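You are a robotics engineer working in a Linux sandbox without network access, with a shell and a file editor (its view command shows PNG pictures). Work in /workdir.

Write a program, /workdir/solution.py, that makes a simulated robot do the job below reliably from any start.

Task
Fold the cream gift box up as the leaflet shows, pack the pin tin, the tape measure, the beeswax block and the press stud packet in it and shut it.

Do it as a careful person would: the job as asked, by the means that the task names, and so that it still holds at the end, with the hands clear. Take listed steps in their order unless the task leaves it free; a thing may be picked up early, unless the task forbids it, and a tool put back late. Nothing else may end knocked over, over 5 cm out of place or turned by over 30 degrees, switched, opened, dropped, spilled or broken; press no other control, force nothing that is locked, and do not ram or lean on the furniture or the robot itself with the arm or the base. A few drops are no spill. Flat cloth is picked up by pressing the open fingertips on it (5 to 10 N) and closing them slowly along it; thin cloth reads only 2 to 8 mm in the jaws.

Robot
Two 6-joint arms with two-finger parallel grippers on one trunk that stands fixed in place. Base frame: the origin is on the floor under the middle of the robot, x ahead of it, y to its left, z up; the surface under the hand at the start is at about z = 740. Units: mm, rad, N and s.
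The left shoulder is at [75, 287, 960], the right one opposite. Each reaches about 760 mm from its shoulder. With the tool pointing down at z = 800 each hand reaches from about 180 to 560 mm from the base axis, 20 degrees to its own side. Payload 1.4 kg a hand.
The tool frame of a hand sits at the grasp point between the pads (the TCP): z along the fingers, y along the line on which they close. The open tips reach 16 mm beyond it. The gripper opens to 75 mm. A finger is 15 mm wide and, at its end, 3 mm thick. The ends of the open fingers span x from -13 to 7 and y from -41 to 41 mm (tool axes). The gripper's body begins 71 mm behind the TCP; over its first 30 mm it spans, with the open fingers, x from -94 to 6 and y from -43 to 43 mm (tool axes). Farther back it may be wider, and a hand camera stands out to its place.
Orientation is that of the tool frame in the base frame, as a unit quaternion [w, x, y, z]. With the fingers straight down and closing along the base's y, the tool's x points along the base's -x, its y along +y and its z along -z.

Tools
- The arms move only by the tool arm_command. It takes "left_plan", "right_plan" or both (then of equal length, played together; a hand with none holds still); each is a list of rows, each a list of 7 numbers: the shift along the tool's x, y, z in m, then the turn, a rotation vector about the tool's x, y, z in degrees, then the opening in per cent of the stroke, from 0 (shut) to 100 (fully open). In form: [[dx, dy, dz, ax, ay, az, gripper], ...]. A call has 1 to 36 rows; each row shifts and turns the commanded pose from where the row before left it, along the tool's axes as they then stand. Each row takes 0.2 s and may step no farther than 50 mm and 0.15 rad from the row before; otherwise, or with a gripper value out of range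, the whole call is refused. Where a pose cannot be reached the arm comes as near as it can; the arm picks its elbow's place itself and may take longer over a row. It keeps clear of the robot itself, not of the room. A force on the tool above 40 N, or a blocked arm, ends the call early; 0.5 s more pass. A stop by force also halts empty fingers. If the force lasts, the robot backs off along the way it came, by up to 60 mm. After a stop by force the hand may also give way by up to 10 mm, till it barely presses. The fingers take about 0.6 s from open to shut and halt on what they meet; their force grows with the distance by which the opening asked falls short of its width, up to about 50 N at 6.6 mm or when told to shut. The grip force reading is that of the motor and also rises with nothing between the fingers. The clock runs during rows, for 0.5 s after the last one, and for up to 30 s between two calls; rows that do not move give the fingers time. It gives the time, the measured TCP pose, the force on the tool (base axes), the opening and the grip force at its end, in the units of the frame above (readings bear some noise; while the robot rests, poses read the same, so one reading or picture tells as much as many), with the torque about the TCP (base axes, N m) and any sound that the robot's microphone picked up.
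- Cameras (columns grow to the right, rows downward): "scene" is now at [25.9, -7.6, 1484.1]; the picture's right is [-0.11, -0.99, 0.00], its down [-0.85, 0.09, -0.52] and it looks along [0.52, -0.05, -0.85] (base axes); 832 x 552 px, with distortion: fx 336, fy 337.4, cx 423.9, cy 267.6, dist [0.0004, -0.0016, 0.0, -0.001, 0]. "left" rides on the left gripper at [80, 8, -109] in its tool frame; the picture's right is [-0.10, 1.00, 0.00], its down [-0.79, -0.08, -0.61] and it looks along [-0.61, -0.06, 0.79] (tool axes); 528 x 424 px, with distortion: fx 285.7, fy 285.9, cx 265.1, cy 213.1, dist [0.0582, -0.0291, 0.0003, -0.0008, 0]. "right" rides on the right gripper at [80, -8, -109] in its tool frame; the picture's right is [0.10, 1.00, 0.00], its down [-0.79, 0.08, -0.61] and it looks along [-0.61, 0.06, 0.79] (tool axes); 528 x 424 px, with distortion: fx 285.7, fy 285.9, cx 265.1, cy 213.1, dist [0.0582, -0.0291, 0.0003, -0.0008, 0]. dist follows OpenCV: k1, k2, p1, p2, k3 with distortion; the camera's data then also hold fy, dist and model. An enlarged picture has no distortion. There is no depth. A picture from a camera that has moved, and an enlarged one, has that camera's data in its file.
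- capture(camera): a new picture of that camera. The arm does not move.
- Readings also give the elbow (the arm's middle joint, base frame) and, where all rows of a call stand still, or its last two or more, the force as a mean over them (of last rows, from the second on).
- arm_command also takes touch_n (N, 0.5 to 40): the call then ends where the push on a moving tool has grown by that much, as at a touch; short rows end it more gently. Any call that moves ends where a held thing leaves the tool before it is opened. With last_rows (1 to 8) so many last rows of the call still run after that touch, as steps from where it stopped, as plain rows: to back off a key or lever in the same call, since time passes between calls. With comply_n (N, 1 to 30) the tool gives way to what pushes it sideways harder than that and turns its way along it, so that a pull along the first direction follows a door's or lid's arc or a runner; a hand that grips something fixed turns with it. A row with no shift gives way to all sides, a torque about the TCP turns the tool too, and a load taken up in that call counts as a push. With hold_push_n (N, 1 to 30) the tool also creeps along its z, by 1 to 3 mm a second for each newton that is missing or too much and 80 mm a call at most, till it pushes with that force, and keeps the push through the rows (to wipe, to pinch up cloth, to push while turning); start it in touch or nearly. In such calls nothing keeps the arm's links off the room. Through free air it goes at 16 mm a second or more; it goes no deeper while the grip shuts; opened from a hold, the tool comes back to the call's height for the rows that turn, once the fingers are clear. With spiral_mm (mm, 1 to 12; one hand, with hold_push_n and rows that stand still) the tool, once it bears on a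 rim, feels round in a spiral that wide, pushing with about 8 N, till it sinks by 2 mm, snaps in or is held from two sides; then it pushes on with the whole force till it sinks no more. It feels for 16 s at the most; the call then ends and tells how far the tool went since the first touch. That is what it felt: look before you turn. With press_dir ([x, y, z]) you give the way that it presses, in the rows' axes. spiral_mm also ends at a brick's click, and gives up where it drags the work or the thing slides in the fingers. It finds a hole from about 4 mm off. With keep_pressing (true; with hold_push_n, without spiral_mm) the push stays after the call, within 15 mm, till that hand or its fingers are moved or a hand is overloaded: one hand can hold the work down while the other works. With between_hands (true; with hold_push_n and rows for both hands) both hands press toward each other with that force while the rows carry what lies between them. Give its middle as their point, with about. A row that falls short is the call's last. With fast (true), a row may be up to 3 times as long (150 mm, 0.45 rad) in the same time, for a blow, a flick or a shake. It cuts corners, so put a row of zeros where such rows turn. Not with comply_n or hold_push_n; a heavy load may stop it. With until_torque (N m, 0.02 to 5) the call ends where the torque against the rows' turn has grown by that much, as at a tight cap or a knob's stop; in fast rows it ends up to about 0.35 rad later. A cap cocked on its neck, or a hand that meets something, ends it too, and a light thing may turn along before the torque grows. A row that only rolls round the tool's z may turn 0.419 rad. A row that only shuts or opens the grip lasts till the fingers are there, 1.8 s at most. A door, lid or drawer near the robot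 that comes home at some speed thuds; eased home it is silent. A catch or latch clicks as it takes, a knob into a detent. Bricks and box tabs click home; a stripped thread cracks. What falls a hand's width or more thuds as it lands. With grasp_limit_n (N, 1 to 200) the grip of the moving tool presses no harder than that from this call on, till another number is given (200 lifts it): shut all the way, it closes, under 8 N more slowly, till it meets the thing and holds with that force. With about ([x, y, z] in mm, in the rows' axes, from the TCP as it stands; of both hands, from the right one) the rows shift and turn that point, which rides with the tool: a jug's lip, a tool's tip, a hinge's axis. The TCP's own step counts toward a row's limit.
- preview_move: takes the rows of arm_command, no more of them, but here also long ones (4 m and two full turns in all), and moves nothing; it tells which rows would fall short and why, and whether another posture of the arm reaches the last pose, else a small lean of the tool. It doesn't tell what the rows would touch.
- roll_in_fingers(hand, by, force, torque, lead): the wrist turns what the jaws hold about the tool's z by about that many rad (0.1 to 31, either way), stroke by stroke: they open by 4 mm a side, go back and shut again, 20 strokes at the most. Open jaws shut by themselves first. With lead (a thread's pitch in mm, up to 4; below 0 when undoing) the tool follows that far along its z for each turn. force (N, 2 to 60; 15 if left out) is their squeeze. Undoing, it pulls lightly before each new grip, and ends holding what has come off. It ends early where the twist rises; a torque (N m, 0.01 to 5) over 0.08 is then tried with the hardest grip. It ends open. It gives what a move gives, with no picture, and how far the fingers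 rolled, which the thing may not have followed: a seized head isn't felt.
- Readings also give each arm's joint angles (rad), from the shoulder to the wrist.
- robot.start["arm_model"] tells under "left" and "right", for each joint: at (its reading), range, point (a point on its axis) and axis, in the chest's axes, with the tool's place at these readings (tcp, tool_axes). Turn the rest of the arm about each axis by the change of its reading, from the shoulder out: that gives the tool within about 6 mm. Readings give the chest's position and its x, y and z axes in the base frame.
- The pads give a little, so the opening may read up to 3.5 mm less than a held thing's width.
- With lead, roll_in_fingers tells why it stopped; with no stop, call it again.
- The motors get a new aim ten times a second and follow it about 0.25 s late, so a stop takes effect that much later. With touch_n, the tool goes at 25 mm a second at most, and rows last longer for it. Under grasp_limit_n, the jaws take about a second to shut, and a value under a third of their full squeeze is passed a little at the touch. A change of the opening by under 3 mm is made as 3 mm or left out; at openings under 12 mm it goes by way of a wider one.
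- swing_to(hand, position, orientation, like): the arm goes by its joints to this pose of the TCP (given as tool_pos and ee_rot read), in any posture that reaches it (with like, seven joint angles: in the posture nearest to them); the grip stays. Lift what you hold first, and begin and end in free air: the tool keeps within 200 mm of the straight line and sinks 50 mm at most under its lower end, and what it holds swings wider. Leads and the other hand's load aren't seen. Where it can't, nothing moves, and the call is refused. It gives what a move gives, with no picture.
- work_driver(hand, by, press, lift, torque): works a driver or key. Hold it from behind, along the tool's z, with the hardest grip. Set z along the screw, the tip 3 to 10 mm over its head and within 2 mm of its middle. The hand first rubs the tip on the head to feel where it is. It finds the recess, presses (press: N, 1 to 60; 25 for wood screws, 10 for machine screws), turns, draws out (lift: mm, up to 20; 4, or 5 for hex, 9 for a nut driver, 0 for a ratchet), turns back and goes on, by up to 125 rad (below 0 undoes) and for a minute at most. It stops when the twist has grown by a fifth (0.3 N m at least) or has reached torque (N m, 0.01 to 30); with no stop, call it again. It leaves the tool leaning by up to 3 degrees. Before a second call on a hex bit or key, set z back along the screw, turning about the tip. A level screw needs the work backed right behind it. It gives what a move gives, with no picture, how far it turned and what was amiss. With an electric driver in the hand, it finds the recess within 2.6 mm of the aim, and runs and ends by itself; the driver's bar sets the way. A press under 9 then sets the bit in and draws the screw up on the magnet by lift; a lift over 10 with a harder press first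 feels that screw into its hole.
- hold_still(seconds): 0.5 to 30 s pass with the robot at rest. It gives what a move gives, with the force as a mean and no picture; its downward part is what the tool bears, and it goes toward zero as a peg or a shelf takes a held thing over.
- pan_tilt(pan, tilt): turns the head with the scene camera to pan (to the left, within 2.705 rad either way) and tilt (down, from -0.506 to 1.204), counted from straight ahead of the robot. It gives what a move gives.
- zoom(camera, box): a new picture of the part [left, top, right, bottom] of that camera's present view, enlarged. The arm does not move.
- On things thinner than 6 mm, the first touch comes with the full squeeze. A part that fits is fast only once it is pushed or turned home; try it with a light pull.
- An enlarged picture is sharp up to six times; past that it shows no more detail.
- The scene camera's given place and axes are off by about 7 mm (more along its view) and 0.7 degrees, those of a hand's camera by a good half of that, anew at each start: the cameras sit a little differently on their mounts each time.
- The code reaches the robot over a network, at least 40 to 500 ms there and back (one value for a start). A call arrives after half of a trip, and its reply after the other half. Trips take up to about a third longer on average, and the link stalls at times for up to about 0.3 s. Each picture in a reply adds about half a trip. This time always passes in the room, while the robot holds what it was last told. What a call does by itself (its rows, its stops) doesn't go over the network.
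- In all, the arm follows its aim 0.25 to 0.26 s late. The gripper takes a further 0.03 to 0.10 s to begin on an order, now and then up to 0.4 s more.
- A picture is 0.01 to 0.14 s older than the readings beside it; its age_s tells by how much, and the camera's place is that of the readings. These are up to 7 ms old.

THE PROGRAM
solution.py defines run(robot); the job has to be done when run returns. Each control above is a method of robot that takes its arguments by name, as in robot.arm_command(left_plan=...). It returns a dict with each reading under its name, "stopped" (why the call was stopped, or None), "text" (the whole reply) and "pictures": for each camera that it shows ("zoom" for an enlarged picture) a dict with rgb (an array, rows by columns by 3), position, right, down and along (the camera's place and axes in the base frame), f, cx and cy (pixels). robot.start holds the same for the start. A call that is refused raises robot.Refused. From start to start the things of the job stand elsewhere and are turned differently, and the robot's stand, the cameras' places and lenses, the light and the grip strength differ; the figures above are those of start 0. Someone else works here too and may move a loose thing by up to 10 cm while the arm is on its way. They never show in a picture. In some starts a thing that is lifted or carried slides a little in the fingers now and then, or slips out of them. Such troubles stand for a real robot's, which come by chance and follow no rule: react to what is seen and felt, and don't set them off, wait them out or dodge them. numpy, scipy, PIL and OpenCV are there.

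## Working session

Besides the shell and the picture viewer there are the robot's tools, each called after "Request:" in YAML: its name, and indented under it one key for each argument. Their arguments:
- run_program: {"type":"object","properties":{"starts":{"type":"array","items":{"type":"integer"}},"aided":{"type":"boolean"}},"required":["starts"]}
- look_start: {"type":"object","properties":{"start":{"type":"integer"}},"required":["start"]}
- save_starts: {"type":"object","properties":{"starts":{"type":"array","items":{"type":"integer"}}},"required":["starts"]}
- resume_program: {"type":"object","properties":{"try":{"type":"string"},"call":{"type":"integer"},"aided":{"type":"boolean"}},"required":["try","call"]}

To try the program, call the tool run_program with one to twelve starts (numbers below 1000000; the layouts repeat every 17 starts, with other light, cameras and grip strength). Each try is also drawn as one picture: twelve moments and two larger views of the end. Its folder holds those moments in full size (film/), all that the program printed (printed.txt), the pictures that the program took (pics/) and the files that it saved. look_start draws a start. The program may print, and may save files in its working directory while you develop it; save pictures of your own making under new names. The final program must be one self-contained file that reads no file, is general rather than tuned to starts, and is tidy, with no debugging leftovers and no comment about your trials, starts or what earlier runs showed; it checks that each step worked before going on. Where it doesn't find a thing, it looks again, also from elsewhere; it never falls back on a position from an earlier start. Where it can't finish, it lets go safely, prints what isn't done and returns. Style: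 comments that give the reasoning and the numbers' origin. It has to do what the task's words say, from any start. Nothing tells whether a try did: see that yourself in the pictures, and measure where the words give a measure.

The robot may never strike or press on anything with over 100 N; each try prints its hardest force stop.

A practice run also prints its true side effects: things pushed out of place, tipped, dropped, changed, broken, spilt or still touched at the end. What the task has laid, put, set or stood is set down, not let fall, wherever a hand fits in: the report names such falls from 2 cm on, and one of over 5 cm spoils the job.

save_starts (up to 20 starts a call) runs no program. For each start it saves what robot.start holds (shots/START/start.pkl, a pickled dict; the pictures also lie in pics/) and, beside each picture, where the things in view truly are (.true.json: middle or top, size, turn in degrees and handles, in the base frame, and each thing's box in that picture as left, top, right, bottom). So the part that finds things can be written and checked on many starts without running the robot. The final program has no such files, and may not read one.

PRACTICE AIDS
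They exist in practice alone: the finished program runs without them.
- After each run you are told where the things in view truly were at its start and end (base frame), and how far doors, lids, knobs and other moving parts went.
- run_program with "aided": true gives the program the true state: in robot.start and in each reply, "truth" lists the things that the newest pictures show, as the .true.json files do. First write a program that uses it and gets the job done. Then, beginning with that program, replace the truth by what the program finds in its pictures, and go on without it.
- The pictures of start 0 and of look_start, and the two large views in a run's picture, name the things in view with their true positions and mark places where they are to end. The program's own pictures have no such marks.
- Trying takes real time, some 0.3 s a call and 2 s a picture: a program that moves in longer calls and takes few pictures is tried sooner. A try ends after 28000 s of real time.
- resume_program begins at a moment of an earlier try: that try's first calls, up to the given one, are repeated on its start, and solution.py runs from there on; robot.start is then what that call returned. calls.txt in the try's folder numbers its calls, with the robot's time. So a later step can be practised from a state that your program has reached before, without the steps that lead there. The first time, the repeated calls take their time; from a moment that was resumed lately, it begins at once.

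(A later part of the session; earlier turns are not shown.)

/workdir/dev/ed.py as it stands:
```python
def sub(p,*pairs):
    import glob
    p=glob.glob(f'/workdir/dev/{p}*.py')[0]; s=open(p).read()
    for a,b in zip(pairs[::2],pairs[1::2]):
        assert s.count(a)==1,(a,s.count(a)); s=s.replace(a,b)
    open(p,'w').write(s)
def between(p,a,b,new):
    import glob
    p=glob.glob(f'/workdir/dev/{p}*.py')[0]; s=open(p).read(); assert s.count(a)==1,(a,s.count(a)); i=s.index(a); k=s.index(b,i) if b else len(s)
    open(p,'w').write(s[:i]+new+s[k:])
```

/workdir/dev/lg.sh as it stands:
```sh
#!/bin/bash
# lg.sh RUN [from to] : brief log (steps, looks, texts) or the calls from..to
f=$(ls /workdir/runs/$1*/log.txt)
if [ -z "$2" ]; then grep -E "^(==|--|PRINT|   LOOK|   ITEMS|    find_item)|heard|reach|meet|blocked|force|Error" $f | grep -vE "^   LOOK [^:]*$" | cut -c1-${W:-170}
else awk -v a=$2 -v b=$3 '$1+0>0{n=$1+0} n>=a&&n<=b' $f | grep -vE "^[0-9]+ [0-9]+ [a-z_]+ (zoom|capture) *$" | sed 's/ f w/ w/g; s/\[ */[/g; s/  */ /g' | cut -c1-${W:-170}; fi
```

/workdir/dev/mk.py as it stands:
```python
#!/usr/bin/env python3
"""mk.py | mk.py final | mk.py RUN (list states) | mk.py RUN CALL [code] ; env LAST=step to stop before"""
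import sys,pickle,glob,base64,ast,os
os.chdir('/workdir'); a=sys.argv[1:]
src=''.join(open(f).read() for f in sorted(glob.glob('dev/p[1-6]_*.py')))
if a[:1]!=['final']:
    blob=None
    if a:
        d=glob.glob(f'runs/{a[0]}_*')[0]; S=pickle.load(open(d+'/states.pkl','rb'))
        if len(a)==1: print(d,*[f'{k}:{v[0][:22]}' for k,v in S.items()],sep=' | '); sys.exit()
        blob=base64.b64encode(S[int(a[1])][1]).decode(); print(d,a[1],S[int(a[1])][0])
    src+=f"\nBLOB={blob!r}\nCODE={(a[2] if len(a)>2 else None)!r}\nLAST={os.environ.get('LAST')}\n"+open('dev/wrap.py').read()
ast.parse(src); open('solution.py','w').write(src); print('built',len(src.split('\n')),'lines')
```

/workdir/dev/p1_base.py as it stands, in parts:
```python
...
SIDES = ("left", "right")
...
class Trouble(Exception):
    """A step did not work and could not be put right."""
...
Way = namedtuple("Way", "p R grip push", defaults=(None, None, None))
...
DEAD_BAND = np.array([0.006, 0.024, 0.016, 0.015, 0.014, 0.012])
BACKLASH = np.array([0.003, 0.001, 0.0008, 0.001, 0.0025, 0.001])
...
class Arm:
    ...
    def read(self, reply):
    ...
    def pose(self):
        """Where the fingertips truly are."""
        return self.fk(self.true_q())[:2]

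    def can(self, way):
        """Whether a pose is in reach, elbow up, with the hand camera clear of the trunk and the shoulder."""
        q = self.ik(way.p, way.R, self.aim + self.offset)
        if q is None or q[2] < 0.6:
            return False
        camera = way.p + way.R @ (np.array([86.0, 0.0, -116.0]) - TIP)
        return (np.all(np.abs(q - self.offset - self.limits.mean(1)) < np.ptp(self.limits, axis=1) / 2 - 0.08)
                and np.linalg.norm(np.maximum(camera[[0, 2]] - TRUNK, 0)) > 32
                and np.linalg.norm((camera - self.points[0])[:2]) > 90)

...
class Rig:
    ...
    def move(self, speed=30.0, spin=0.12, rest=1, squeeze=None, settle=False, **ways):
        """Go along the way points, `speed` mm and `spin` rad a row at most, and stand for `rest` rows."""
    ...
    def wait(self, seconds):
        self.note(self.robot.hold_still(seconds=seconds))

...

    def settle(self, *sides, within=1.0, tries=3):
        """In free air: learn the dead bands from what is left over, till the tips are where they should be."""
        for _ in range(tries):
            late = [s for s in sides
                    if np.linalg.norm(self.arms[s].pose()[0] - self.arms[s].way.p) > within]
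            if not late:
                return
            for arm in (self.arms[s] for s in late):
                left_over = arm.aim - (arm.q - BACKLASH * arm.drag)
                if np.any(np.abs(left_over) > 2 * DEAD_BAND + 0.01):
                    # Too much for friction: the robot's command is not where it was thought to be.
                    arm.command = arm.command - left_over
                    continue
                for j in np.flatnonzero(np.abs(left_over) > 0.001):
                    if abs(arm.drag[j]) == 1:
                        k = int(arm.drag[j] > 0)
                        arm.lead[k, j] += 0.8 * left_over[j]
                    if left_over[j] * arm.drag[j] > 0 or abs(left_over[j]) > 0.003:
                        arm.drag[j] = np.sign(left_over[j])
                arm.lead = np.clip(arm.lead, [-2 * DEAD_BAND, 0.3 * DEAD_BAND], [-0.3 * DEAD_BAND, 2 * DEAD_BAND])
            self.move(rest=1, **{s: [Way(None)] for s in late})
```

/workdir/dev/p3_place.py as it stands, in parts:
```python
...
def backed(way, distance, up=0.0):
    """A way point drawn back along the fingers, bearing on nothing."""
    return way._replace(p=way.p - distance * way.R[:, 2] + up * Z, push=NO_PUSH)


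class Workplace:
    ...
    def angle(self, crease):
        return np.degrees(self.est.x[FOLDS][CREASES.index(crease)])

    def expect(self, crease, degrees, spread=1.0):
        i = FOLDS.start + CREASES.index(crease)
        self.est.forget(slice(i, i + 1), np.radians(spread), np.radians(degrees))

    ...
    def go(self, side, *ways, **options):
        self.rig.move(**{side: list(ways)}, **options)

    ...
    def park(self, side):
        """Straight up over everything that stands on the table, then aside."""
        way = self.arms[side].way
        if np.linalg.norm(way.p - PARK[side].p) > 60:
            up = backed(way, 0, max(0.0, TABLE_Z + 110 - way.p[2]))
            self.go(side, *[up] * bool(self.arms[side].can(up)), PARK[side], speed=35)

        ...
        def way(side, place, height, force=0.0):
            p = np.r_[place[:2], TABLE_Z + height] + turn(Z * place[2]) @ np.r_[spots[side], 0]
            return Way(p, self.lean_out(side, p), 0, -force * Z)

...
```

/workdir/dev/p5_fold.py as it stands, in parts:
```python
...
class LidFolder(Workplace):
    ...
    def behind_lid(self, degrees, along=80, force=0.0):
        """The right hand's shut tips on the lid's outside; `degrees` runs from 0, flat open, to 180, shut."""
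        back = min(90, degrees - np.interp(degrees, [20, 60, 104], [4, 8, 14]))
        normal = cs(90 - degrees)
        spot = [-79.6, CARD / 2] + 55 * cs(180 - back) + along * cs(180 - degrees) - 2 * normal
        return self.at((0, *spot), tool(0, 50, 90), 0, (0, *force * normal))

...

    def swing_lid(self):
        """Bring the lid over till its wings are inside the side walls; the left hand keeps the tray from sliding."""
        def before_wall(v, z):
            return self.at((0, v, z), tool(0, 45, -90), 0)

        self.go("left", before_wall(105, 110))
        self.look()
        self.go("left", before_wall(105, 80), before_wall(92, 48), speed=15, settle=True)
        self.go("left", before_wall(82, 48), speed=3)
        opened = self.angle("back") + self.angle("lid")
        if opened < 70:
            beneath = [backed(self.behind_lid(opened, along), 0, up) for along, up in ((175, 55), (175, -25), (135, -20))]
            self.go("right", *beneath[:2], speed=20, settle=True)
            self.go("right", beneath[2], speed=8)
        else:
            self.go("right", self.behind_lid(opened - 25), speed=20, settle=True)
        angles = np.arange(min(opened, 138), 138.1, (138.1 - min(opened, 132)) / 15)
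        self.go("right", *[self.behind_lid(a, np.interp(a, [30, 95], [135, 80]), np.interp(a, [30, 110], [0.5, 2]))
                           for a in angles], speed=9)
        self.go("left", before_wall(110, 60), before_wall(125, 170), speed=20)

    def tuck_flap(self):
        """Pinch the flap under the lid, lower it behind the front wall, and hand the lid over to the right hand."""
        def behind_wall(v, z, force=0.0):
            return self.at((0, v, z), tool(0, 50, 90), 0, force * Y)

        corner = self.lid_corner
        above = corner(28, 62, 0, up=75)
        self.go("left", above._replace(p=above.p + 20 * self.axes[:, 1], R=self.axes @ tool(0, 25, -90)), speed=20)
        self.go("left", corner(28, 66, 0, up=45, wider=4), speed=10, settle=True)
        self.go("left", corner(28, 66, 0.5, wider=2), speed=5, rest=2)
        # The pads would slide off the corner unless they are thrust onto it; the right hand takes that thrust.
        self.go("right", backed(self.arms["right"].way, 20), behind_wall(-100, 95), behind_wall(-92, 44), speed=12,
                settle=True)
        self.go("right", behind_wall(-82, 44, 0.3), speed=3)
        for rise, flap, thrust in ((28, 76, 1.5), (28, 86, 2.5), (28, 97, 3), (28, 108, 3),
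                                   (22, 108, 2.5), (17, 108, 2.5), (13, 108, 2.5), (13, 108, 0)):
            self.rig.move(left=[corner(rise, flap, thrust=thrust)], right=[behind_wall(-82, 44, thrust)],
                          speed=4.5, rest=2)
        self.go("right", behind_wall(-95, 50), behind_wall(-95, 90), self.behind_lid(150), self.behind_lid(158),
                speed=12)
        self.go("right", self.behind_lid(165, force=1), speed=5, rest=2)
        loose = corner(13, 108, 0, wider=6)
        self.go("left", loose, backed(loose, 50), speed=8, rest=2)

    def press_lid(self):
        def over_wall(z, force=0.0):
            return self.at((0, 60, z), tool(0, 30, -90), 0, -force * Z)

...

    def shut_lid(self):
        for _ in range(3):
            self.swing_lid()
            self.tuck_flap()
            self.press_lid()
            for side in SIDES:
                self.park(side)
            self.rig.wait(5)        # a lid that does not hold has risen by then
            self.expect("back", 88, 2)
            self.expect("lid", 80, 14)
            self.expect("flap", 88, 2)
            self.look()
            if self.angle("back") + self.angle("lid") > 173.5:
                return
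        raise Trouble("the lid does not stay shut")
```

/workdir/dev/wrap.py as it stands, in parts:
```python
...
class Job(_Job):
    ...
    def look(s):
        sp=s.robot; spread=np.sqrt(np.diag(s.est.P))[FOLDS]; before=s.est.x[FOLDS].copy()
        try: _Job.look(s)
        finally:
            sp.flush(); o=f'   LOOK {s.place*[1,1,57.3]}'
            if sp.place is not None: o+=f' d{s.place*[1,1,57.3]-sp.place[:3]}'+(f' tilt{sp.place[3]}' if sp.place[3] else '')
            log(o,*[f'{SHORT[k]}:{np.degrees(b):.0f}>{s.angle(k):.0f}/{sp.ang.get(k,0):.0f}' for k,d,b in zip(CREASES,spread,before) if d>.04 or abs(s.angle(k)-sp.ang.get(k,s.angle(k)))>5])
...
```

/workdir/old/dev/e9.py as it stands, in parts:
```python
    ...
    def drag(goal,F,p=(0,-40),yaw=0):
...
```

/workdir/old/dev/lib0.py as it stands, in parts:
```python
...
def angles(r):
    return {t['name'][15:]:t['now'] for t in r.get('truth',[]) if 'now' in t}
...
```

View /workdir/m1.png

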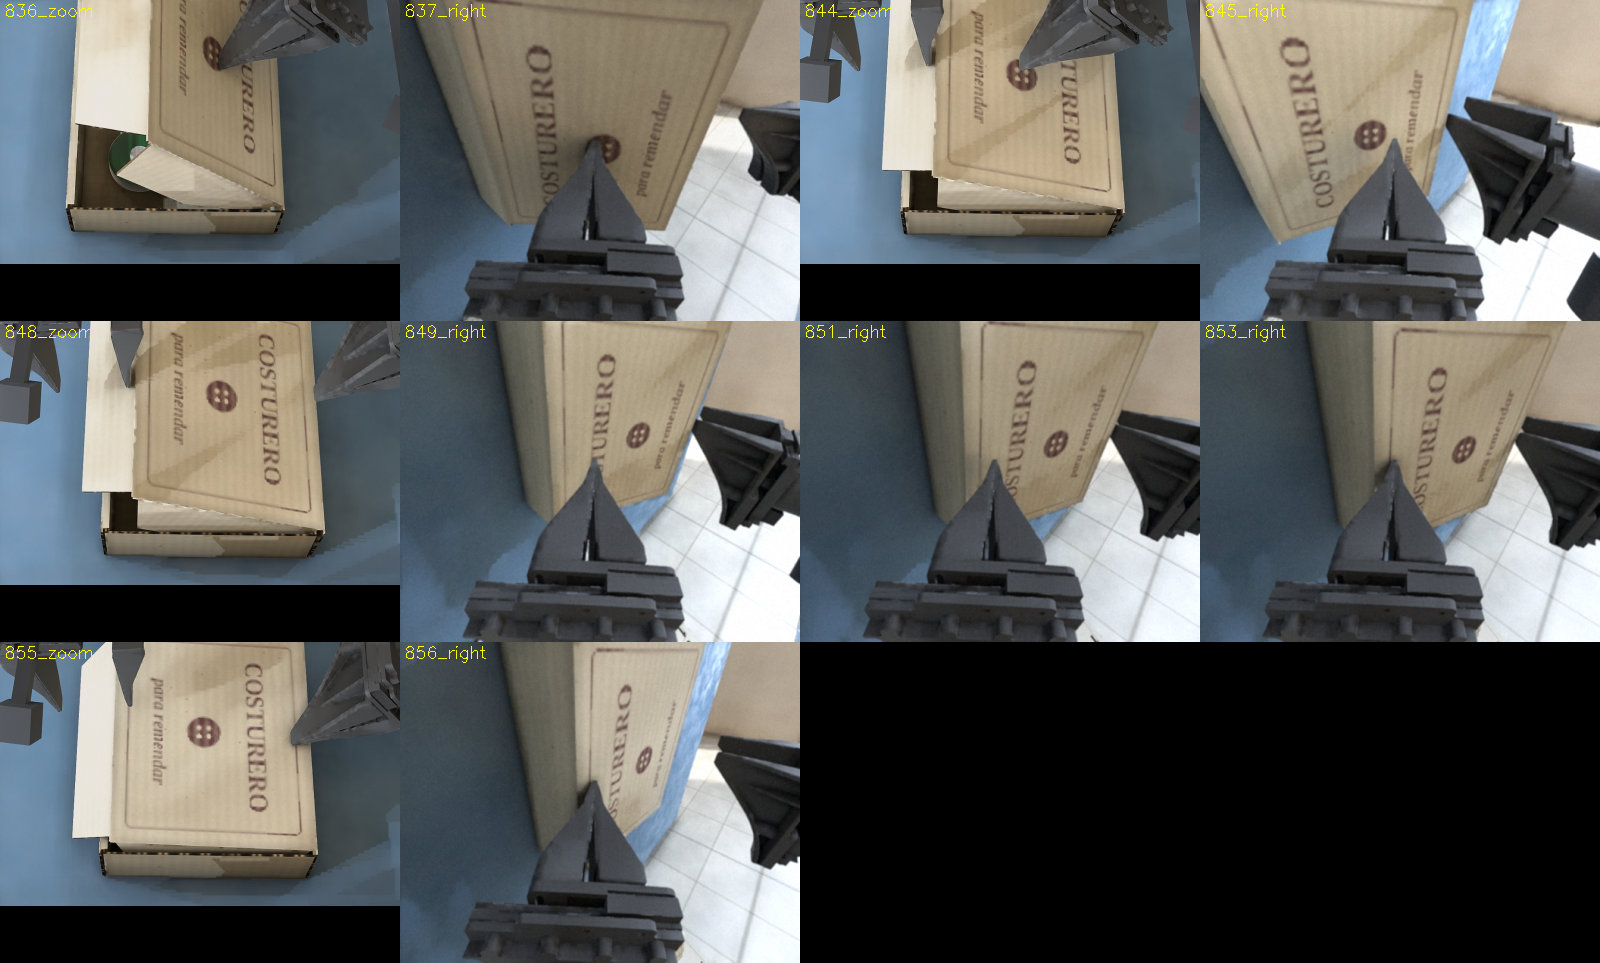

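```bash
cd /workdir; cat > /tmp/e.py <<'E'
exec(open('/workdir/dev/ed.py').read())
between('p1','''    def settle(self''',None,'''    def settle(self, *sides, within=1.0):
        """In free air: learn the dead bands from what is left over, till the tips are where they should be."""
        arms = [self.arms[side] for side in sides]
        leads, shifts = {arm: arm.lead.copy() for arm in arms}, dict.fromkeys(arms, 0.0)
        for _ in range(3):
            late = [arm for arm in arms if arm.miss() > within]
            if not late:
                return
            for arm in late:
                left_over = arm.aim - (arm.q - BACKLASH * arm.drag)
                if np.any(np.abs(left_over) > 2 * DEAD_BAND + 0.01):
                    # Too much for friction: the robot's command is not where it was thought to be.
                    arm.command, shifts[arm] = arm.command - left_over, shifts[arm] + left_over
                    continue
                for j in np.flatnonzero(np.abs(left_over) > 0.001):
                    if abs(arm.drag[j]) == 1:
                        k = int(arm.drag[j] > 0)
                        arm.lead[k, j] += 0.8 * left_over[j]
                    if left_over[j] * arm.drag[j] > 0 or abs(left_over[j]) > 0.003:
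                        arm.drag[j] = np.sign(left_over[j])
                arm.lead = np.clip(arm.lead, [-2 * DEAD_BAND, 0.3 * DEAD_BAND], [-0.3 * DEAD_BAND, 2 * DEAD_BAND])
            self.move(rest=1, **{arm.side: [Way(None)] for arm in late})
        for arm in arms:
            if arm.miss() > 8:      # it was not in free air, so what was learnt is wrong
                arm.lead, arm.command = leads[arm], arm.command + shifts[arm]
                raise Trouble(f"the {arm.side} hand is held up by something")

''')
sub('p1','''    def can(self, way):''','''    def miss(self):
        return np.linalg.norm(self.pose()[0] - self.way.p)

    def can(self, way):''')
sub('p5','''    def swing_lid(self):''','''    def lid_rise(self, lid, flap):
        """Look at the nearly shut box, with the lid's and the flap's creases expected near these angles."""
        self.expect("back", 88, 2)
        self.expect("lid", lid, 12)
        self.expect("flap", flap, 14)
        self.look()
        return 180 - self.angle("back") - self.angle("lid")

    def swing_lid(self):''',
'''        self.go("left", before_wall(110, 60), before_wall(125, 170), speed=20)
''','''        self.go("left", before_wall(110, 60), before_wall(135, 190), speed=20)
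        # The box has slid a little against the soft hand, so the last bit is done by sight.
        degrees = 150
        for _ in range(4):
            self.go("right", self.behind_lid(degrees, force=2), speed=6, rest=2)
            rise = self.lid_rise(62, 60)
            if abs(rise - 29) < 4:
                return
            degrees += np.clip(0.6 * (rise - 29), -6, 6)
        raise Trouble("the lid does not come over")
''',
'''        above = corner(28, 62, 0, up=75)
''','''        above = corner(28, 62, 0, up=60)
''',
'''        self.go("left", corner(28, 66, 0, up=45, wider=4), speed=10, settle=True)
''','''        self.go("left", corner(28, 66, 0, up=26, wider=4), speed=10, settle=True)
''',
'''        self.go("right", backed(self.arms["right"].way, 20), behind_wall(-100, 95), behind_wall(-92, 44), speed=12,
                settle=True)
''','''        self.go("right", backed(self.arms["right"].way, 20), behind_wall(-110, 95), speed=12)
        self.lid_rise(62, 64)
        self.go("right", behind_wall(-105, 70), behind_wall(-96, 44), speed=12, settle=True)
''',
'''        self.go("left", loose, backed(loose, 50), speed=8, rest=2)
''','''        self.go("left", loose, backed(loose, 50), speed=8, rest=2)
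        self.lid_rise(78, 95)
        if self.angle("flap") < 78:     # it has sprung out again; pressing the lid now would flatten it
            raise Trouble("the flap is not behind the front wall")
''')
between('p5','''    def shut_lid(self):''',None,'''    def shut_lid(self):
        self.swing_lid()
        self.tuck_flap()
        self.press_lid()
        for side in SIDES:
            self.park(side)
        self.rig.wait(5)        # a lid that does not hold has risen by then
        if self.lid_rise(80, 88) > 6.5:
            raise Trouble("the lid does not stay shut")

''')
E
python3 /tmp/e.py; sed -i "s/^def wrapX//" dev/wrap.py; dev/mk.py 069 753
```

```text
runs/069_start1 753 shut the lid
built 1909 lines
```

Request:
resume_program:
  try: "069_start1"
  call: 753
  aided: true

```text
start 1: the program ran to its end; ended at 1781 s after 50 calls; force stops 0; side effects: none; picture: runs/071_start1/film.png
truly, at the start (base frame, mm): cream gift box middle [390.0, -72.0, 741.0], turned -171.0 degrees; pin tin middle [363.0, 257.0, 749.0], turned -130.0 degrees; cream gift box inside top [390.0, -73.0, 742.0], turned -171.0 degrees; tape measure middle [277.0, 201.0, 750.0], turned 71.0 degrees; beeswax block middle [636.0, 234.0, 749.0], turned 78.0 degrees; press stud packet middle [453.0, 190.0, 749.0], turned 133.0 degrees; cream gift box right front ear middle [251.0, 14.0, 741.0], turned to -0.0 degrees (shut 90.0, open 0.0); cream gift box right side middle [268.0, -91.0, 741.0], turned to 0.0 degrees (shut 90.0, open 0.0); cream gift box front wall middle [373.0, 34.0, 741.0], turned to -0.0 degrees (shut 90.0, open 0.0); cream gift box inner wall middle [364.0, 93.0, 741.0], turned to -0.0 degrees (shut 90.0, open 0.0); cream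 gift box wall top middle [368.0, 64.0, 741.0], turned to -0.0 degrees (shut 90.0, open 0.0); cream gift box right back ear middle [285.0, -196.0, 741.0], turned to 0.0 degrees (shut 90.0, open 0.0); cream gift box back wall middle [407.0, -177.0, 741.0], turned to -0.0 degrees (shut 90.0, open 0.0); cream gift box left front ear middle [495.0, 53.0, 741.0], turned to -0.0 degrees (shut 90.0, open 0.0); cream gift box left side middle [512.0, -52.0, 741.0], turned to 0.0 degrees (shut 90.0, open 0.0); cream gift box right lid wing middle [311.0, -301.0, 741.0], turned to 0.0 degrees (shut 90.0, open 0.0)
truly, at the end (base frame, mm): cream gift box middle [352.0, -63.0, 741.0], turned 173.0 degrees; cream gift box back wall middle [342.0, -142.0, 769.0], turned to 88.4 degrees (shut 90.0, open 0.0); cream gift box right back ear middle [276.0, -131.0, 768.0], turned to 89.5 degrees (shut 90.0, open 0.0); cream gift box wall top middle [361.0, 15.0, 796.0], turned to 87.7 degrees (shut 90.0, open 0.0); cream gift box right front ear middle [294.0, 22.0, 768.0], turned to 89.6 degrees (shut 90.0, open 0.0); cream gift box front wall middle [361.0, 17.0, 769.0], turned to 89.5 degrees (shut 90.0, open 0.0); cream gift box inner wall middle [360.0, 12.0, 769.0], turned to 91.5 degrees (shut 90.0, open 0.0); cream gift box lid flap middle [360.0, 8.0, 766.0], turned to 86.1 degrees (shut 90.0, open 0.0)
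truly, parts that move: cream gift box right front ear turns from 90 (shut) to 0 (open) degrees: -0 at the start, -0 to 89.6 on the way, 89.6 at the end; cream gift box right side turns from 90 (shut) to 0 (open) degrees: 0 at the start, 0 to 89.5 on the way, 89.5 at the end; cream gift box front wall turns from 90 (shut) to 0 (open) degrees: -0 at the start, -0 to 89.5 on the way, 89.5 at the end; cream gift box inner wall turns from 90 (shut) to 0 (open) degrees: -0 at the start, -0 to 91.5 on the way, 91.5 at the end; cream gift box wall top turns from 90 (shut) to 0 (open) degrees: -0 at the start, -0 to 87.7 on the way, 87.7 at the end; cream gift box right back ear turns from 90 (shut) to 0 (open) degrees: 0 at the start, 0 to 91.3 on the way, 89.5 at the end; cream gift box back wall turns from 90 (shut) to 0 (open) degrees: -0 at the start, -0 to 90.5 on the way, 88.4 at the end; cream gift box left front ear turns from 90 (shut) to 0 (open) degrees: -0 at the start, -0 to -0 on the way, -0 at the end
The box is folded, packed and shut.
calls 803 t 1780 cpu 6
```

```bash
cd /workdir; W=170 dev/lg.sh 071 763 815
```

```text
763 1691 swing_lid R[-3 -27 114] e[-2.8 2.1 -4.4] f[0. 1.5 -1.3] w0.0 lid=40
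764 1694 swing_lid L[1 134 191] e[0.8 -0.6 0.7] w0.0 fbe=90
765 1697 swing_lid R[-2 -11 91] e[-2.5 0.4 -6.4] f[-0. 1. -1.7] w0.0 lid=62 nw=88
 LOOK [362.2 -64.5 -6.6] d[10.2 -1.5 0.4] lid:62>62/62 flap:60>60/60 fbe:85>85/90 nbe:82>84/90 nw:89>88/88
-- tuck_flap (call 766)
767 1700 tuck_flap L[-1 75 176] e[-1.4 -2.8 2.1] w49.5 
768 1702 tuck_flap L[-1 58 140] e[-0.9 0.9 1.2] w52.6 
769 1704 tuck_flap L[1 59 140] e[0.6 2. 1.5] w52.6 lid=62
770 1705 tuck_flap L[0 57 139] e[0.4 -0.4 0.1] w52.6 
771 1708 tuck_flap L[0 58 112] e[-0.4 1.4 -1.3] f[-0. 0.2 -0.4] w49.5 
772 1711 tuck_flap R[-2 -110 91] e[-2.2 -0.1 -4.1] w0.0 lid=63
 LOOK [362.1 -64.6 -6.7] d[10.1 -1.6 0.3] lid:62>64/63 flap:64>61/60 fbe:85>85/90 nbe:84>89/90 nw:88>88/88
774 1715 tuck_flap R[-4 -97 40] e[-3.9 -1. -3.8] w0.0 flap=61
775 1716 tuck_flap R[2 -96 42] e[2.1 -0.3 -2.5] w0.0 
776 1718 tuck_flap R[0 -96 44] e[0.3 -0. -0.5] w0.0 
777 1720 tuck_flap R[-1 -81 45] e[-1. 1.4 1. ] f[0. 0.3 0. ] w0.0 
778 1722 tuck_flap L[-3 55 107] e[-2.6 0.2 -3.6] f[0. -1. -1.3] w45.6 R[0 -80 45] e[-0.2 2.2 1.2] f[0. 1.5 0. ] w0.0 flap=75
779 1724 tuck_flap L[-3 52 103] e[-2.6 -0.6 -5.4] f[-0. -1.9 -1.8] w42.9 R[0 -79 46] e[-0.4 2.7 1.7] f[0. 2.5 0. ] w0.0 flap=89 lid=64
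780 1726 tuck_flap L[-2 49 101] e[-1.8 -1.1 -6.8] f[-0. -2.3 -2. ] w39.0 R[0 -79 46] e[-0.2 3. 1.8] f[0. 3. 0.] w0.0 flap=103 lid=63
781 1728 tuck_flap L[-2 47 99] e[-2.1 0.4 -7.5] f[-0. -2.3 -2. ] w36.3 R[0 -79 46] e[-0.3 3.4 2.1] f[0. 3. 0.] w0.0 flap=111 lid=64
782 1730 tuck_flap L[-3 51 88] e[-2.7 -0.4 -5.1] f[0. -2.1 -1.6] w35.5 R[-1 -78 46] e[-0.6 4.3 2.5] f[0. 2.5 0. ] w0.0 flap=112 lid=68
783 1732 tuck_flap L[-3 53 77] e[-2.8 -1.1 -4.5] f[0. -2.2 -1.4] w35.5 R[-1 -78 46] e[-0.8 4.3 2.4] f[0. 2.5 0. ] w0.0 lid=73
784 1734 tuck_flap L[-3 54 68] e[-2.5 -1.8 -4. ] f[-0. -2.3 -1.2] w35.5 R[-1 -78 46] e[-0.7 4.2 2.5] f[0. 2.5 0. ] w0.0 flap=113 lid=76
785 1736 tuck_flap L[-1 57 67] e[-1.1 1.3 -4.6] f[-0. 0.2 -0.7] w35.5 R[-1 -82 45] e[-0.9 -0.1 1.1] w0.0 flap=104 back=87 lid=80
786 1740 tuck_flap R[-6 -7 83] e[-6. -0.6 -4.8] w0.0 flap=102
787 1742 tuck_flap R[-5 -5 73] e[-4.6 -2.3 -5.9] f[-0. 0.3 -1. ] w0.0 
788 1744 tuck_flap L[2 95 100] e[2.2 -0.8 -1.5] w41.3 flap=94
 LOOK [362.1 -64. -6.7] d[10.1 -1. 0.3] lid:78>81/80 flap:95>83/94 fbe:85>85/90 nbe:89>95/90 nw:88>88/88
-- press_lid (call 789)
790 1748 press_lid R[-5 -3 59] e[-4.6 -2.8 -8.4] f[0. 0.3 -2.5] w0.0 lid=91 flap=89
791 1750 press_lid R[-4 -2 54] e[-4.4 -2.5 -5.3] f[0. 0. -2.5] w0.0 lid=94 back=89 nbe=91 flap=86 nw=88
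792 1752 press_lid L[-1 55 90] e[-1.1 -4.5 0.4] w0.0 fbe=91
793 1754 press_lid L[-2 57 67] e[-1.6 -2.8 0.9] w0.0 
794 1755 press_lid L[-1 59 65] e[-0.6 -0.9 -1.2] w0.0 nbe=90 fbe=90
795 1757 press_lid L[0 59 65] e[-0.1 -0.5 -0.7] w0.0 
796 1758 press_lid L[-5 65 49] e[-4.7 5.1 -8.3] f[0. 0. -3.] w0.0 
797 1760 press_lid L[-4 66 48] e[-4.3 6.2 -9.3] f[0. 0. -7.] w0.0 flap=87
798 1763 press_lid R[-2 -68 116] e[-2.4 0.6 -0.7] w0.0 
799 1767 press_lid L[2 60 151] e[2.1 -0.1 0.6] w0.0 flap=86
800 1771 park L[-81 437 222] e[2.4 -0.2 2.3] w74.5 
801 1774 park R[-17 -418 220] e[-3.3 2.4 0.1] w74.9 
802 1780 shut_lid hold_still 
 LOOK [362.1 -64. -6.6] d[10.1 -1. 0.4] lid:80>90/94 flap:88>87/86 nbe:95>104/90 nw:88>88/88
PRINT The box is folded, packed and shut.
```

```bash
cd /workdir; sed -i 's/self.angle("flap") < 78: /self.angle("flap") < 73: /' dev/p5_fold.py; dev/mk.py
```

```text
built 1909 lines
```

Request:
run_program:
  starts: [0,9,3,5]
  aided: true

```text
start 0: the program ran to its end; ended at 1445 s after 739 calls; force stops 0; side effects: none; picture: runs/072_start0/film.png
truly, at the start (base frame, mm): cream gift box middle [353.0, -239.0, 741.0], turned 156.0 degrees; pin tin middle [259.0, 216.0, 749.0], turned -103.0 degrees; cream gift box inside top [352.0, -240.0, 742.0], turned 156.0 degrees; tape measure middle [350.0, 31.0, 750.0], turned 169.0 degrees; beeswax block middle [366.0, 111.0, 749.0], turned 59.0 degrees; press stud packet middle [510.0, 11.0, 749.0], turned 54.0 degrees; cream gift box back wall middle [309.0, -336.0, 741.0], turned to -0.0 degrees (shut 90.0, open 0.0); cream gift box front wall middle [397.0, -141.0, 741.0], turned to -0.0 degrees (shut 90.0, open 0.0); cream gift box right side middle [240.0, -187.0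, 741.0], turned to -0.0 degrees (shut 90.0, open 0.0); cream gift box left side middle [466.0, -290.0, 741.0], turned to -0.0 degrees (shut 90.0, open 0.0); cream gift box wall top middle [410.0, -114.0, 741.0], turned to -0.0 degrees (shut 90.0, open 0.0); cream gift box right back ear middle [197.0, -285.0, 741.0], turned to 0.0 degrees (shut 90.0, open 0.0); cream gift box right front ear middle [285.0, -91.0, 741.0], turned to -0.0 degrees (shut 90.0, open 0.0); cream gift box left back ear middle [421.0, -387.0, 741.0], turned to 0.0 degrees (shut 90.0, open 0.0); cream gift box left front ear middle [509.0, -193.0, 741.0], turned to -0.0 degrees (shut 90.0, open 0.0); cream gift box inner wall middle [422.0, -87.0, 741.0], turned to -0.0 degrees (shut 90.0, open 0.0)
truly, at the end (base frame, mm): cream gift box middle [361.0, -117.0, 742.0], turned 168.0 degrees; pin tin middle [259.0, 216.0, 749.0], turned -103.0 degrees; cream gift box inside top [361.0, -118.0, 743.0], turned 168.0 degrees; tape measure middle [502.0, 147.0, 750.0], turned -164.0 degrees; beeswax block middle [372.0, 165.0, 749.0], turned 67.0 degrees; press stud packet middle [450.0, 220.0, 749.0], turned 80.0 degrees; cream gift box lid flap middle [299.0, -411.0, 796.0], turned to 1.0 degrees (shut 90.0, open 0.0); cream gift box lid middle [318.0, -319.0, 765.0], turned to 19.7 degrees (shut 90.0, open 0.0); cream gift box left lid wing middle [429.0, -346.0, 766.0], turned to 0.3 degrees (shut 90.0, open 0.0); cream gift box right lid wing middle [206.0, -299.0, 766.0], turned to 0.1 degrees (shut 90.0, open 0.0); cream gift box back wall middle [339.0, -222.0, 742.0], turned to -2.0 degrees (shut 90.0, open 0.0); cream gift box left back ear middle [410.0, -209.0, 770.0], turned to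 84.0 degrees (shut 90.0, open 0.0); cream gift box right back ear middle [278.0, -183.0, 770.0], turned to 80.7 degrees (shut 90.0, open 0.0); cream gift box left side middle [456.0, -136.0, 769.0], turned to 89.1 degrees (shut 90.0, open 0.0); cream gift box right side middle [267.0, -96.0, 769.0], turned to 89.2 degrees (shut 90.0, open 0.0)
truly, parts that move: cream gift box back wall turns from 90 (shut) to 0 (open) degrees: -0 at the start, -3.2 to 1.1 on the way, -2 at the end; cream gift box front wall turns from 90 (shut) to 0 (open) degrees: -0 at the start, -4.5 to 90.6 on the way, 89.5 at the end; cream gift box right side turns from 90 (shut) to 0 (open) degrees: -0 at the start, -0 to 161.4 on the way, 89.2 at the end; cream gift box left side turns from 90 (shut) to 0 (open) degrees: -0 at the start, -0 to 147.9 on the way, 89.1 at the end; cream gift box wall top turns from 90 (shut) to 0 (open) degrees: -0 at the start, -0.1 to 102.2 on the way, 82.8 at the end; cream gift box right back ear turns from 90 (shut) to 0 (open) degrees: 0 at the start, -72.9 to 151.9 on the way, 80.7 at the end; cream gift box right front ear turns from 90 (shut) to 0 (open) degrees: -0 at the start, -72.7 to 160.4 on the way, 89.6 at the end; cream gift box left back ear turns from 90 (shut) to 0 (open) degrees: 0 at the start, -24.5 to 159.6 on the way, 84 at the end
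Trying to slide the box there: the flat box does not follow the fingers
Trying to fold up the back wall with the lid: the back wall does not come up
Trying to fold up the back wall with the lid: the back wall does not come up
Trying to fold up the back wall with the lid: the back wall does not come up
Not done: fold up the back wall with the lid; fold in the lid's near wing; fold in the lid's far wing; fold in the lid's flap; let go of the tray; pack the four things; shut the lid
calls 739 t 1444 cpu 49

start 9: the program ran to its end; ended at 735 s after 368 calls; force stops 0; side effects: none; picture: runs/072_start9/film.png
truly, at the start (base frame, mm): cream gift box middle [302.0, -260.0, 741.0], turned -165.0 degrees; pin tin middle [296.0, 147.0, 749.0], turned 36.0 degrees; cream gift box inside top [302.0, -262.0, 742.0], turned -165.0 degrees; tape measure middle [318.0, 39.0, 750.0], turned -122.0 degrees; beeswax block middle [437.0, -2.0, 749.0], turned 118.0 degrees; press stud packet middle [450.0, 81.0, 749.0], turned -1.0 degrees; cream gift box front wall middle [274.0, -157.0, 741.0], turned to -0.0 degrees (shut 90.0, open 0.0); cream gift box left side middle [421.0, -229.0, 741.0], turned to 0.0 degrees (shut 90.0, open 0.0); cream gift box left front ear middle [394.0, -126.0, 741.0], turned to -0.0 degrees (shut 90.0, open 0.0); cream gift box wall top middle [267.0, -128.0, 741.0], turned to -0.0 degrees (shut 90.0, open 0.0); cream gift box inner wall middle [260.0, -99.0, 741.0], turned to -0.0 degrees (shut 90.0, open 0.0); cream gift box back wall middle [329.0, -364.0, 741.0], turned to -0.0 degrees (shut 90.0, open 0.0); cream gift box left back ear middle [448.0, -332.0, 741.0], turned to 0.0 degrees (shut 90.0, open 0.0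); cream gift box right side middle [182.0, -292.0, 741.0], turned to 0.0 degrees (shut 90.0, open 0.0); cream gift box right back ear middle [209.0, -395.0, 741.0], turned to 0.0 degrees (shut 90.0, open 0.0); cream gift box lid middle [355.0, -464.0, 741.0], turned to 0.0 degrees (shut 90.0, open 0.0)
truly, at the end (base frame, mm): cream gift box middle [363.0, -111.0, 741.0], turned -174.0 degrees; pin tin middle [296.0, 147.0, 749.0], turned 36.0 degrees; cream gift box inside top [364.0, -112.0, 742.0], turned -174.0 degrees; tape measure middle [402.0, 173.0, 750.0], turned -69.0 degrees; beeswax block middle [531.0, 141.0, 749.0], turned 162.0 degrees; press stud packet middle [490.0, 222.0, 749.0], turned -10.0 degrees; cream gift box lid flap middle [396.0, -420.0, 741.0], turned to 0.0 degrees (shut 90.0, open 0.0); cream gift box right lid wing middle [273.0, -336.0, 741.0], turned to 0.1 degrees (shut 90.0, open 0.0); cream gift box lid middle [386.0, -321.0, 741.0], turned to -0.0 degrees (shut 90.0, open 0.0); cream gift box right back ear middle [252.0, -230.0, 741.0], turned to 0.0 degrees (shut 90.0, open 0.0); cream gift box left lid wing middle [499.0, -312.0, 741.0], turned to 0.1 degrees (shut 90.0, open 0.0); cream gift box back wall middle [375.0, -218.0, 741.0], turned to -0.0 degrees (shut 90.0, open 0.0); cream gift box inner wall middle [346.0, 54.0, 741.0], turned to -0.0 degrees (shut 90.0, open 0.0); cream gift box left back ear middle [497.0, -204.0, 741.0], turned to 0.0 degrees (shut 90.0, open 0.0); cream gift box wall top middle [349.0, 25.0, 741.0], turned to 0.1 degrees (shut 90.0, open 0.0); cream gift box right side middle [240.0, -124.0, 741.0], turned to 0.0 degrees (shut 90.0, open 0.0)
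truly, parts that move: cream gift box front wall turns from 90 (shut) to 0 (open) degrees: -0 at the start, -0 to -0 on the way, 0 at the end; cream gift box left side turns from 90 (shut) to 0 (open) degrees: 0 at the start, 0 to 0 on the way, 0 at the end; cream gift box left front ear turns from 90 (shut) to 0 (open) degrees: -0 at the start, -0 to -0 on the way, 0 at the end; cream gift box wall top turns from 90 (shut) to 0 (open) degrees: -0 at the start, -0 to 0.1 on the way, 0.1 at the end; cream gift box inner wall turns from 90 (shut) to 0 (open) degrees: -0 at the start, -0 to -0 on the way, -0 at the end; cream gift box back wall turns from 90 (shut) to 0 (open) degrees: -0 at the start, -0 to -0 on the way, -0 at the end; cream gift box left back ear turns from 90 (shut) to 0 (open) degrees: 0 at the start, 0 to 0 on the way, 0 at the end; cream gift box right side turns from 90 (shut) to 0 (open) degrees: 0 at the start, 0 to 0 on the way, 0 at the end
Trying to slide the box there: the left hand is held up by something
Trying to fold up the near side wall: right hand out of reach, approached as far as the arm can: row 2 (row 2: the arm would meet the robot's body; short by 3.0 mm and 0.07 rad)
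Trying to fold up the near side wall: the right hand is held up by something
Trying to fold up the near side wall: right hand out of reach, approached as far as the arm can: row 2 (row 2: the arm would meet the robot's body; short by 4.0 mm and 0.07 rad)
Not done: fold up the near side wall; fold up the far side wall; fold in the near back ear; fold in the far back ear; fold in the near front ear; fold in the far front ear; fold up the front wall; roll the inner wall over and lock its tabs; fold up the back wall with the lid; fold in the lid's near wing; fold in the lid's far wing; fold in the lid's flap; let go of the tray; pack the four things; shut the lid
calls 368 t 735 cpu 26

start 3: the program ran to its end; ended at 1071 s after 611 calls; force stops 0; side effects: none; picture: runs/072_start3/film.png
truly, at the start (base frame, mm): cream gift box middle [480.0, -363.0, 741.0], turned 164.0 degrees; pin tin middle [583.0, -54.0, 749.0], turned -148.0 degrees; cream gift box inside top [479.0, -365.0, 742.0], turned 164.0 degrees; tape measure middle [390.0, -37.0, 750.0], turned -142.0 degrees; beeswax block middle [491.0, 38.0, 749.0], turned -112.0 degrees; press stud packet middle [460.0, 127.0, 749.0], turned -161.0 degrees; cream gift box right front ear middle [390.0, -227.0, 741.0], turned to -0.0 degrees (shut 90.0, open 0.0); cream gift box right side middle [361.0, -329.0, 741.0], turned to 0.0 degrees (shut 90.0, open 0.0); cream gift box right back ear middle [332.0, -432.0, 741.0], turned to 0.0 degrees (shut 90.0, open 0.0); cream gift box front wall middle [509.0, -260.0, 741.0], turned to -0.0 degrees (shut 90.0, open 0.0); cream gift box wall top middle [517.0, -232.0, 741.0], turned to -0.0 degrees (shut 90.0, open 0.0); cream gift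 box inner wall middle [525.0, -203.0, 741.0], turned to -0.0 degrees (shut 90.0, open 0.0); cream gift box back wall middle [450.0, -467.0, 741.0], turned to -0.0 degrees (shut 90.0, open 0.0); cream gift box right lid wing middle [311.0, -538.0, 741.0], turned to 0.0 degrees (shut 90.0, open 0.0); cream gift box left front ear middle [627.0, -295.0, 741.0], turned to -0.0 degrees (shut 90.0, open 0.0); cream gift box left side middle [598.0, -397.0, 741.0], turned to 0.0 degrees (shut 90.0, open 0.0)
truly, at the end (base frame, mm): cream gift box middle [400.0, -105.0, 741.0], turned -177.0 degrees; pin tin middle [569.0, 90.0, 749.0], turned -141.0 degrees; cream gift box inside top [400.0, -106.0, 742.0], turned -177.0 degrees; tape measure middle [352.0, 166.0, 750.0], turned -123.0 degrees; beeswax block middle [538.0, 184.0, 749.0], turned -104.0 degrees; press stud packet middle [447.0, 197.0, 749.0], turned 166.0 degrees; cream gift box lid flap middle [414.0, -415.0, 741.0], turned to 0.0 degrees (shut 90.0, open 0.0); cream gift box right lid wing middle [296.0, -325.0, 741.0], turned to 0.0 degrees (shut 90.0, open 0.0); cream gift box lid middle [410.0, -316.0, 741.0], turned to -0.0 degrees (shut 90.0, open 0.0); cream gift box right back ear middle [297.0, -216.0, 766.0], turned to 8.4 degrees (shut 90.0, open 0.0); cream gift box left lid wing middle [524.0, -314.0, 741.0], turned to 0.1 degrees (shut 90.0, open 0.0); cream gift box back wall middle [405.0, -212.0, 741.0], turned to 0.0 degrees (shut 90.0, open 0.0); cream gift box inner wall middle [393.0, 61.0, 742.0], turned to -0.0 degrees (shut 90.0, open 0.0); cream gift box left back ear middle [528.0, -206.0, 741.0], turned to 0.0 degrees (shut 90.0, open 0.0); cream gift box right side middle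 [289.0, -110.0, 764.0], turned to 56.1 degrees (shut 90.0, open 0.0); cream gift box wall top middle [394.0, 32.0, 741.0], turned to 0.2 degrees (shut 90.0, open 0.0)
truly, parts that move: cream gift box right front ear turns from 90 (shut) to 0 (open) degrees: -0 at the start, -0.2 to 0.1 on the way, -0.2 at the end; cream gift box right side turns from 90 (shut) to 0 (open) degrees: 0 at the start, -15.7 to 67.7 on the way, 56.1 at the end; cream gift box right back ear turns from 90 (shut) to 0 (open) degrees: 0 at the start, -0.7 to 48.8 on the way, 8.4 at the end; cream gift box front wall turns from 90 (shut) to 0 (open) degrees: -0 at the start, -0 to 1.3 on the way, 0.4 at the end; cream gift box wall top turns from 90 (shut) to 0 (open) degrees: -0 at the start, -0 to 0.3 on the way, 0.2 at the end; cream gift box inner wall turns from 90 (shut) to 0 (open) degrees: -0 at the start, -0 to -0 on the way, -0 at the end; cream gift box back wall turns from 90 (shut) to 0 (open) degrees: -0 at the start, -5.1 to 0.4 on the way, 0 at the end; cream gift box right lid wing turns from 90 (shut) to 0 (open) degrees: 0 at the start, -0.1 to 0.1 on the way, 0 at the end
Trying to clear the place of work: the left hand is held up by something
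Trying to clear the place of work: the left hand is held up by something
Trying to slide the box there: the flat box does not follow the fingers
Trying to slide the box there: the flat box does not follow the fingers
Trying to fold up the near side wall: the right hand is held up by something
Trying to fold up the far side wall: the left hand cannot reach [520. -10. 742.]
Trying to fold up the far side wall: the left hand cannot reach [520.  -9. 742.]
Trying to fold up the far side wall: the left hand cannot reach [522.  -7. 742.]
Not done: fold up the far side wall; fold in the near back ear; fold in the far back ear; fold in the near front ear; fold in the far front ear; fold up the front wall; roll the inner wall over and lock its tabs; fold up the back wall with the lid; fold in the lid's near wing; fold in the lid's far wing; fold in the lid's flap; let go of the tray; pack the four things; shut the lid
calls 611 t 1071 cpu 41

start 5: the program ran to its end; ended at 1377 s after 665 calls; force stops 1, the hardest at 40 N; side effects: none; picture: runs/072_start5/film.png
truly, at the start (base frame, mm): cream gift box middle [445.0, -65.0, 741.0], turned -149.0 degrees; pin tin middle [432.0, 326.0, 749.0], turned -66.0 degrees; cream gift box inside top [445.0, -66.0, 742.0], turned -149.0 degrees; tape measure middle [463.0, 213.0, 750.0], turned 137.0 degrees; beeswax block middle [606.0, 110.0, 749.0], turned -81.0 degrees; press stud packet middle [605.0, 329.0, 749.0], turned -118.0 degrees; cream gift box right lid wing middle [459.0, -307.0, 741.0], turned to 0.0 degrees (shut 90.0, open 0.0); cream gift box inner wall middle [358.0, 78.0, 741.0], turned to -0.0 degrees (shut 90.0, open 0.0); cream gift box wall top middle [373.0, 53.0, 741.0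], turned to -0.0 degrees (shut 90.0, open 0.0); cream gift box left front ear middle [494.0, 91.0, 741.0], turned to -0.0 degrees (shut 90.0, open 0.0); cream gift box front wall middle [389.0, 27.0, 741.0], turned to -0.0 degrees (shut 90.0, open 0.0); cream gift box right back ear middle [395.0, -220.0, 741.0], turned to 0.0 degrees (shut 90.0, open 0.0); cream gift box lid flap middle [606.0, -329.0, 741.0], turned to -0.0 degrees (shut 90.0, open 0.0); cream gift box lid middle [554.0, -245.0, 741.0], turned to 0.0 degrees (shut 90.0, open 0.0); cream gift box right front ear middle [284.0, -38.0, 741.0], turned to -0.0 degrees (shut 90.0, open 0.0); cream gift box back wall middle [500.0, -156.0, 741.0], turned to -0.0 degrees (shut 90.0, open 0.0)
truly, at the end (base frame, mm): cream gift box middle [394.0, -123.0, 741.0], turned -167.0 degrees; pin tin middle [432.0, 326.0, 749.0], turned -66.0 degrees; cream gift box inside top [394.0, -124.0, 742.0], turned -167.0 degrees; tape measure middle [463.0, 213.0, 750.0], turned 137.0 degrees; beeswax block middle [606.0, 110.0, 749.0], turned -81.0 degrees; press stud packet middle [605.0, 329.0, 749.0], turned -118.0 degrees; cream gift box right lid wing middle [332.0, -358.0, 741.0], turned to 0.0 degrees (shut 90.0, open 0.0); cream gift box lid flap middle [465.0, -425.0, 741.0], turned to 0.0 degrees (shut 90.0, open 0.0); cream gift box right back ear middle [309.0, -252.0, 764.0], turned to 15.1 degrees (shut 90.0, open 0.0); cream gift box lid middle [442.0, -328.0, 741.0], turned to -0.0 degrees (shut 90.0, open 0.0); cream gift box back wall middle [418.0, -228.0, 741.0], turned to 0.0 degrees (shut 90.0, open 0.0); cream gift box left lid wing middle [554.0, -306.0, 741.0], turned to 0.0 degrees (shut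 90.0, open 0.0); cream gift box right side middle [280.0, -150.0, 759.0], turned to 39.4 degrees (shut 90.0, open 0.0); cream gift box left back ear middle [497.0, -180.0, 780.0], turned to 87.5 degrees (shut 90.0, open 0.0)
truly, parts that move: cream gift box right lid wing turns from 90 (shut) to 0 (open) degrees: 0 at the start, 0 to 0.1 on the way, 0 at the end; cream gift box inner wall turns from 90 (shut) to 0 (open) degrees: -0 at the start, -0 to 11.1 on the way, 1.4 at the end; cream gift box wall top turns from 90 (shut) to 0 (open) degrees: -0 at the start, -0 to 12 on the way, 1.5 at the end; cream gift box left front ear turns from 90 (shut) to 0 (open) degrees: -0 at the start, -41.8 to 172 on the way, 105.6 at the end; cream gift box front wall turns from 90 (shut) to 0 (open) degrees: -0 at the start, -5.3 to 166.1 on the way, 99.1 at the end; cream gift box right back ear turns from 90 (shut) to 0 (open) degrees: 0 at the start, -2.1 to 58.8 on the way, 15.1 at the end; cream gift box lid flap turns from 90 (shut) to 0 (open) degrees: -0 at the start, -0 to -0 on the way, 0 at the end; cream gift box lid turns from 90 (shut) to 0 (open) degrees: 0 at the start, -0.1 to 0.1 on the way, -0 at the end
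Trying to fold in the near front ear: left hand out of reach, approached as far as the arm can: row 14 (row 14: joint 4 at its end (1 is at the shoulder); short by 17.0 mm and 0.052 rad)
Trying to roll the inner wall over and lock its tabs: the tabs have not clicked into their slots
Trying to roll the inner wall over and lock its tabs: the tabs have not clicked into their slots
Trying to roll the inner wall over and lock its tabs: the tabs have not clicked into their slots
Not done: roll the inner wall over and lock its tabs; fold up the back wall with the lid; fold in the lid's near wing; fold in the lid's far wing; fold in the lid's flap; let go of the tray; pack the four things; shut the lid
calls 665 t 1376 cpu 48
```

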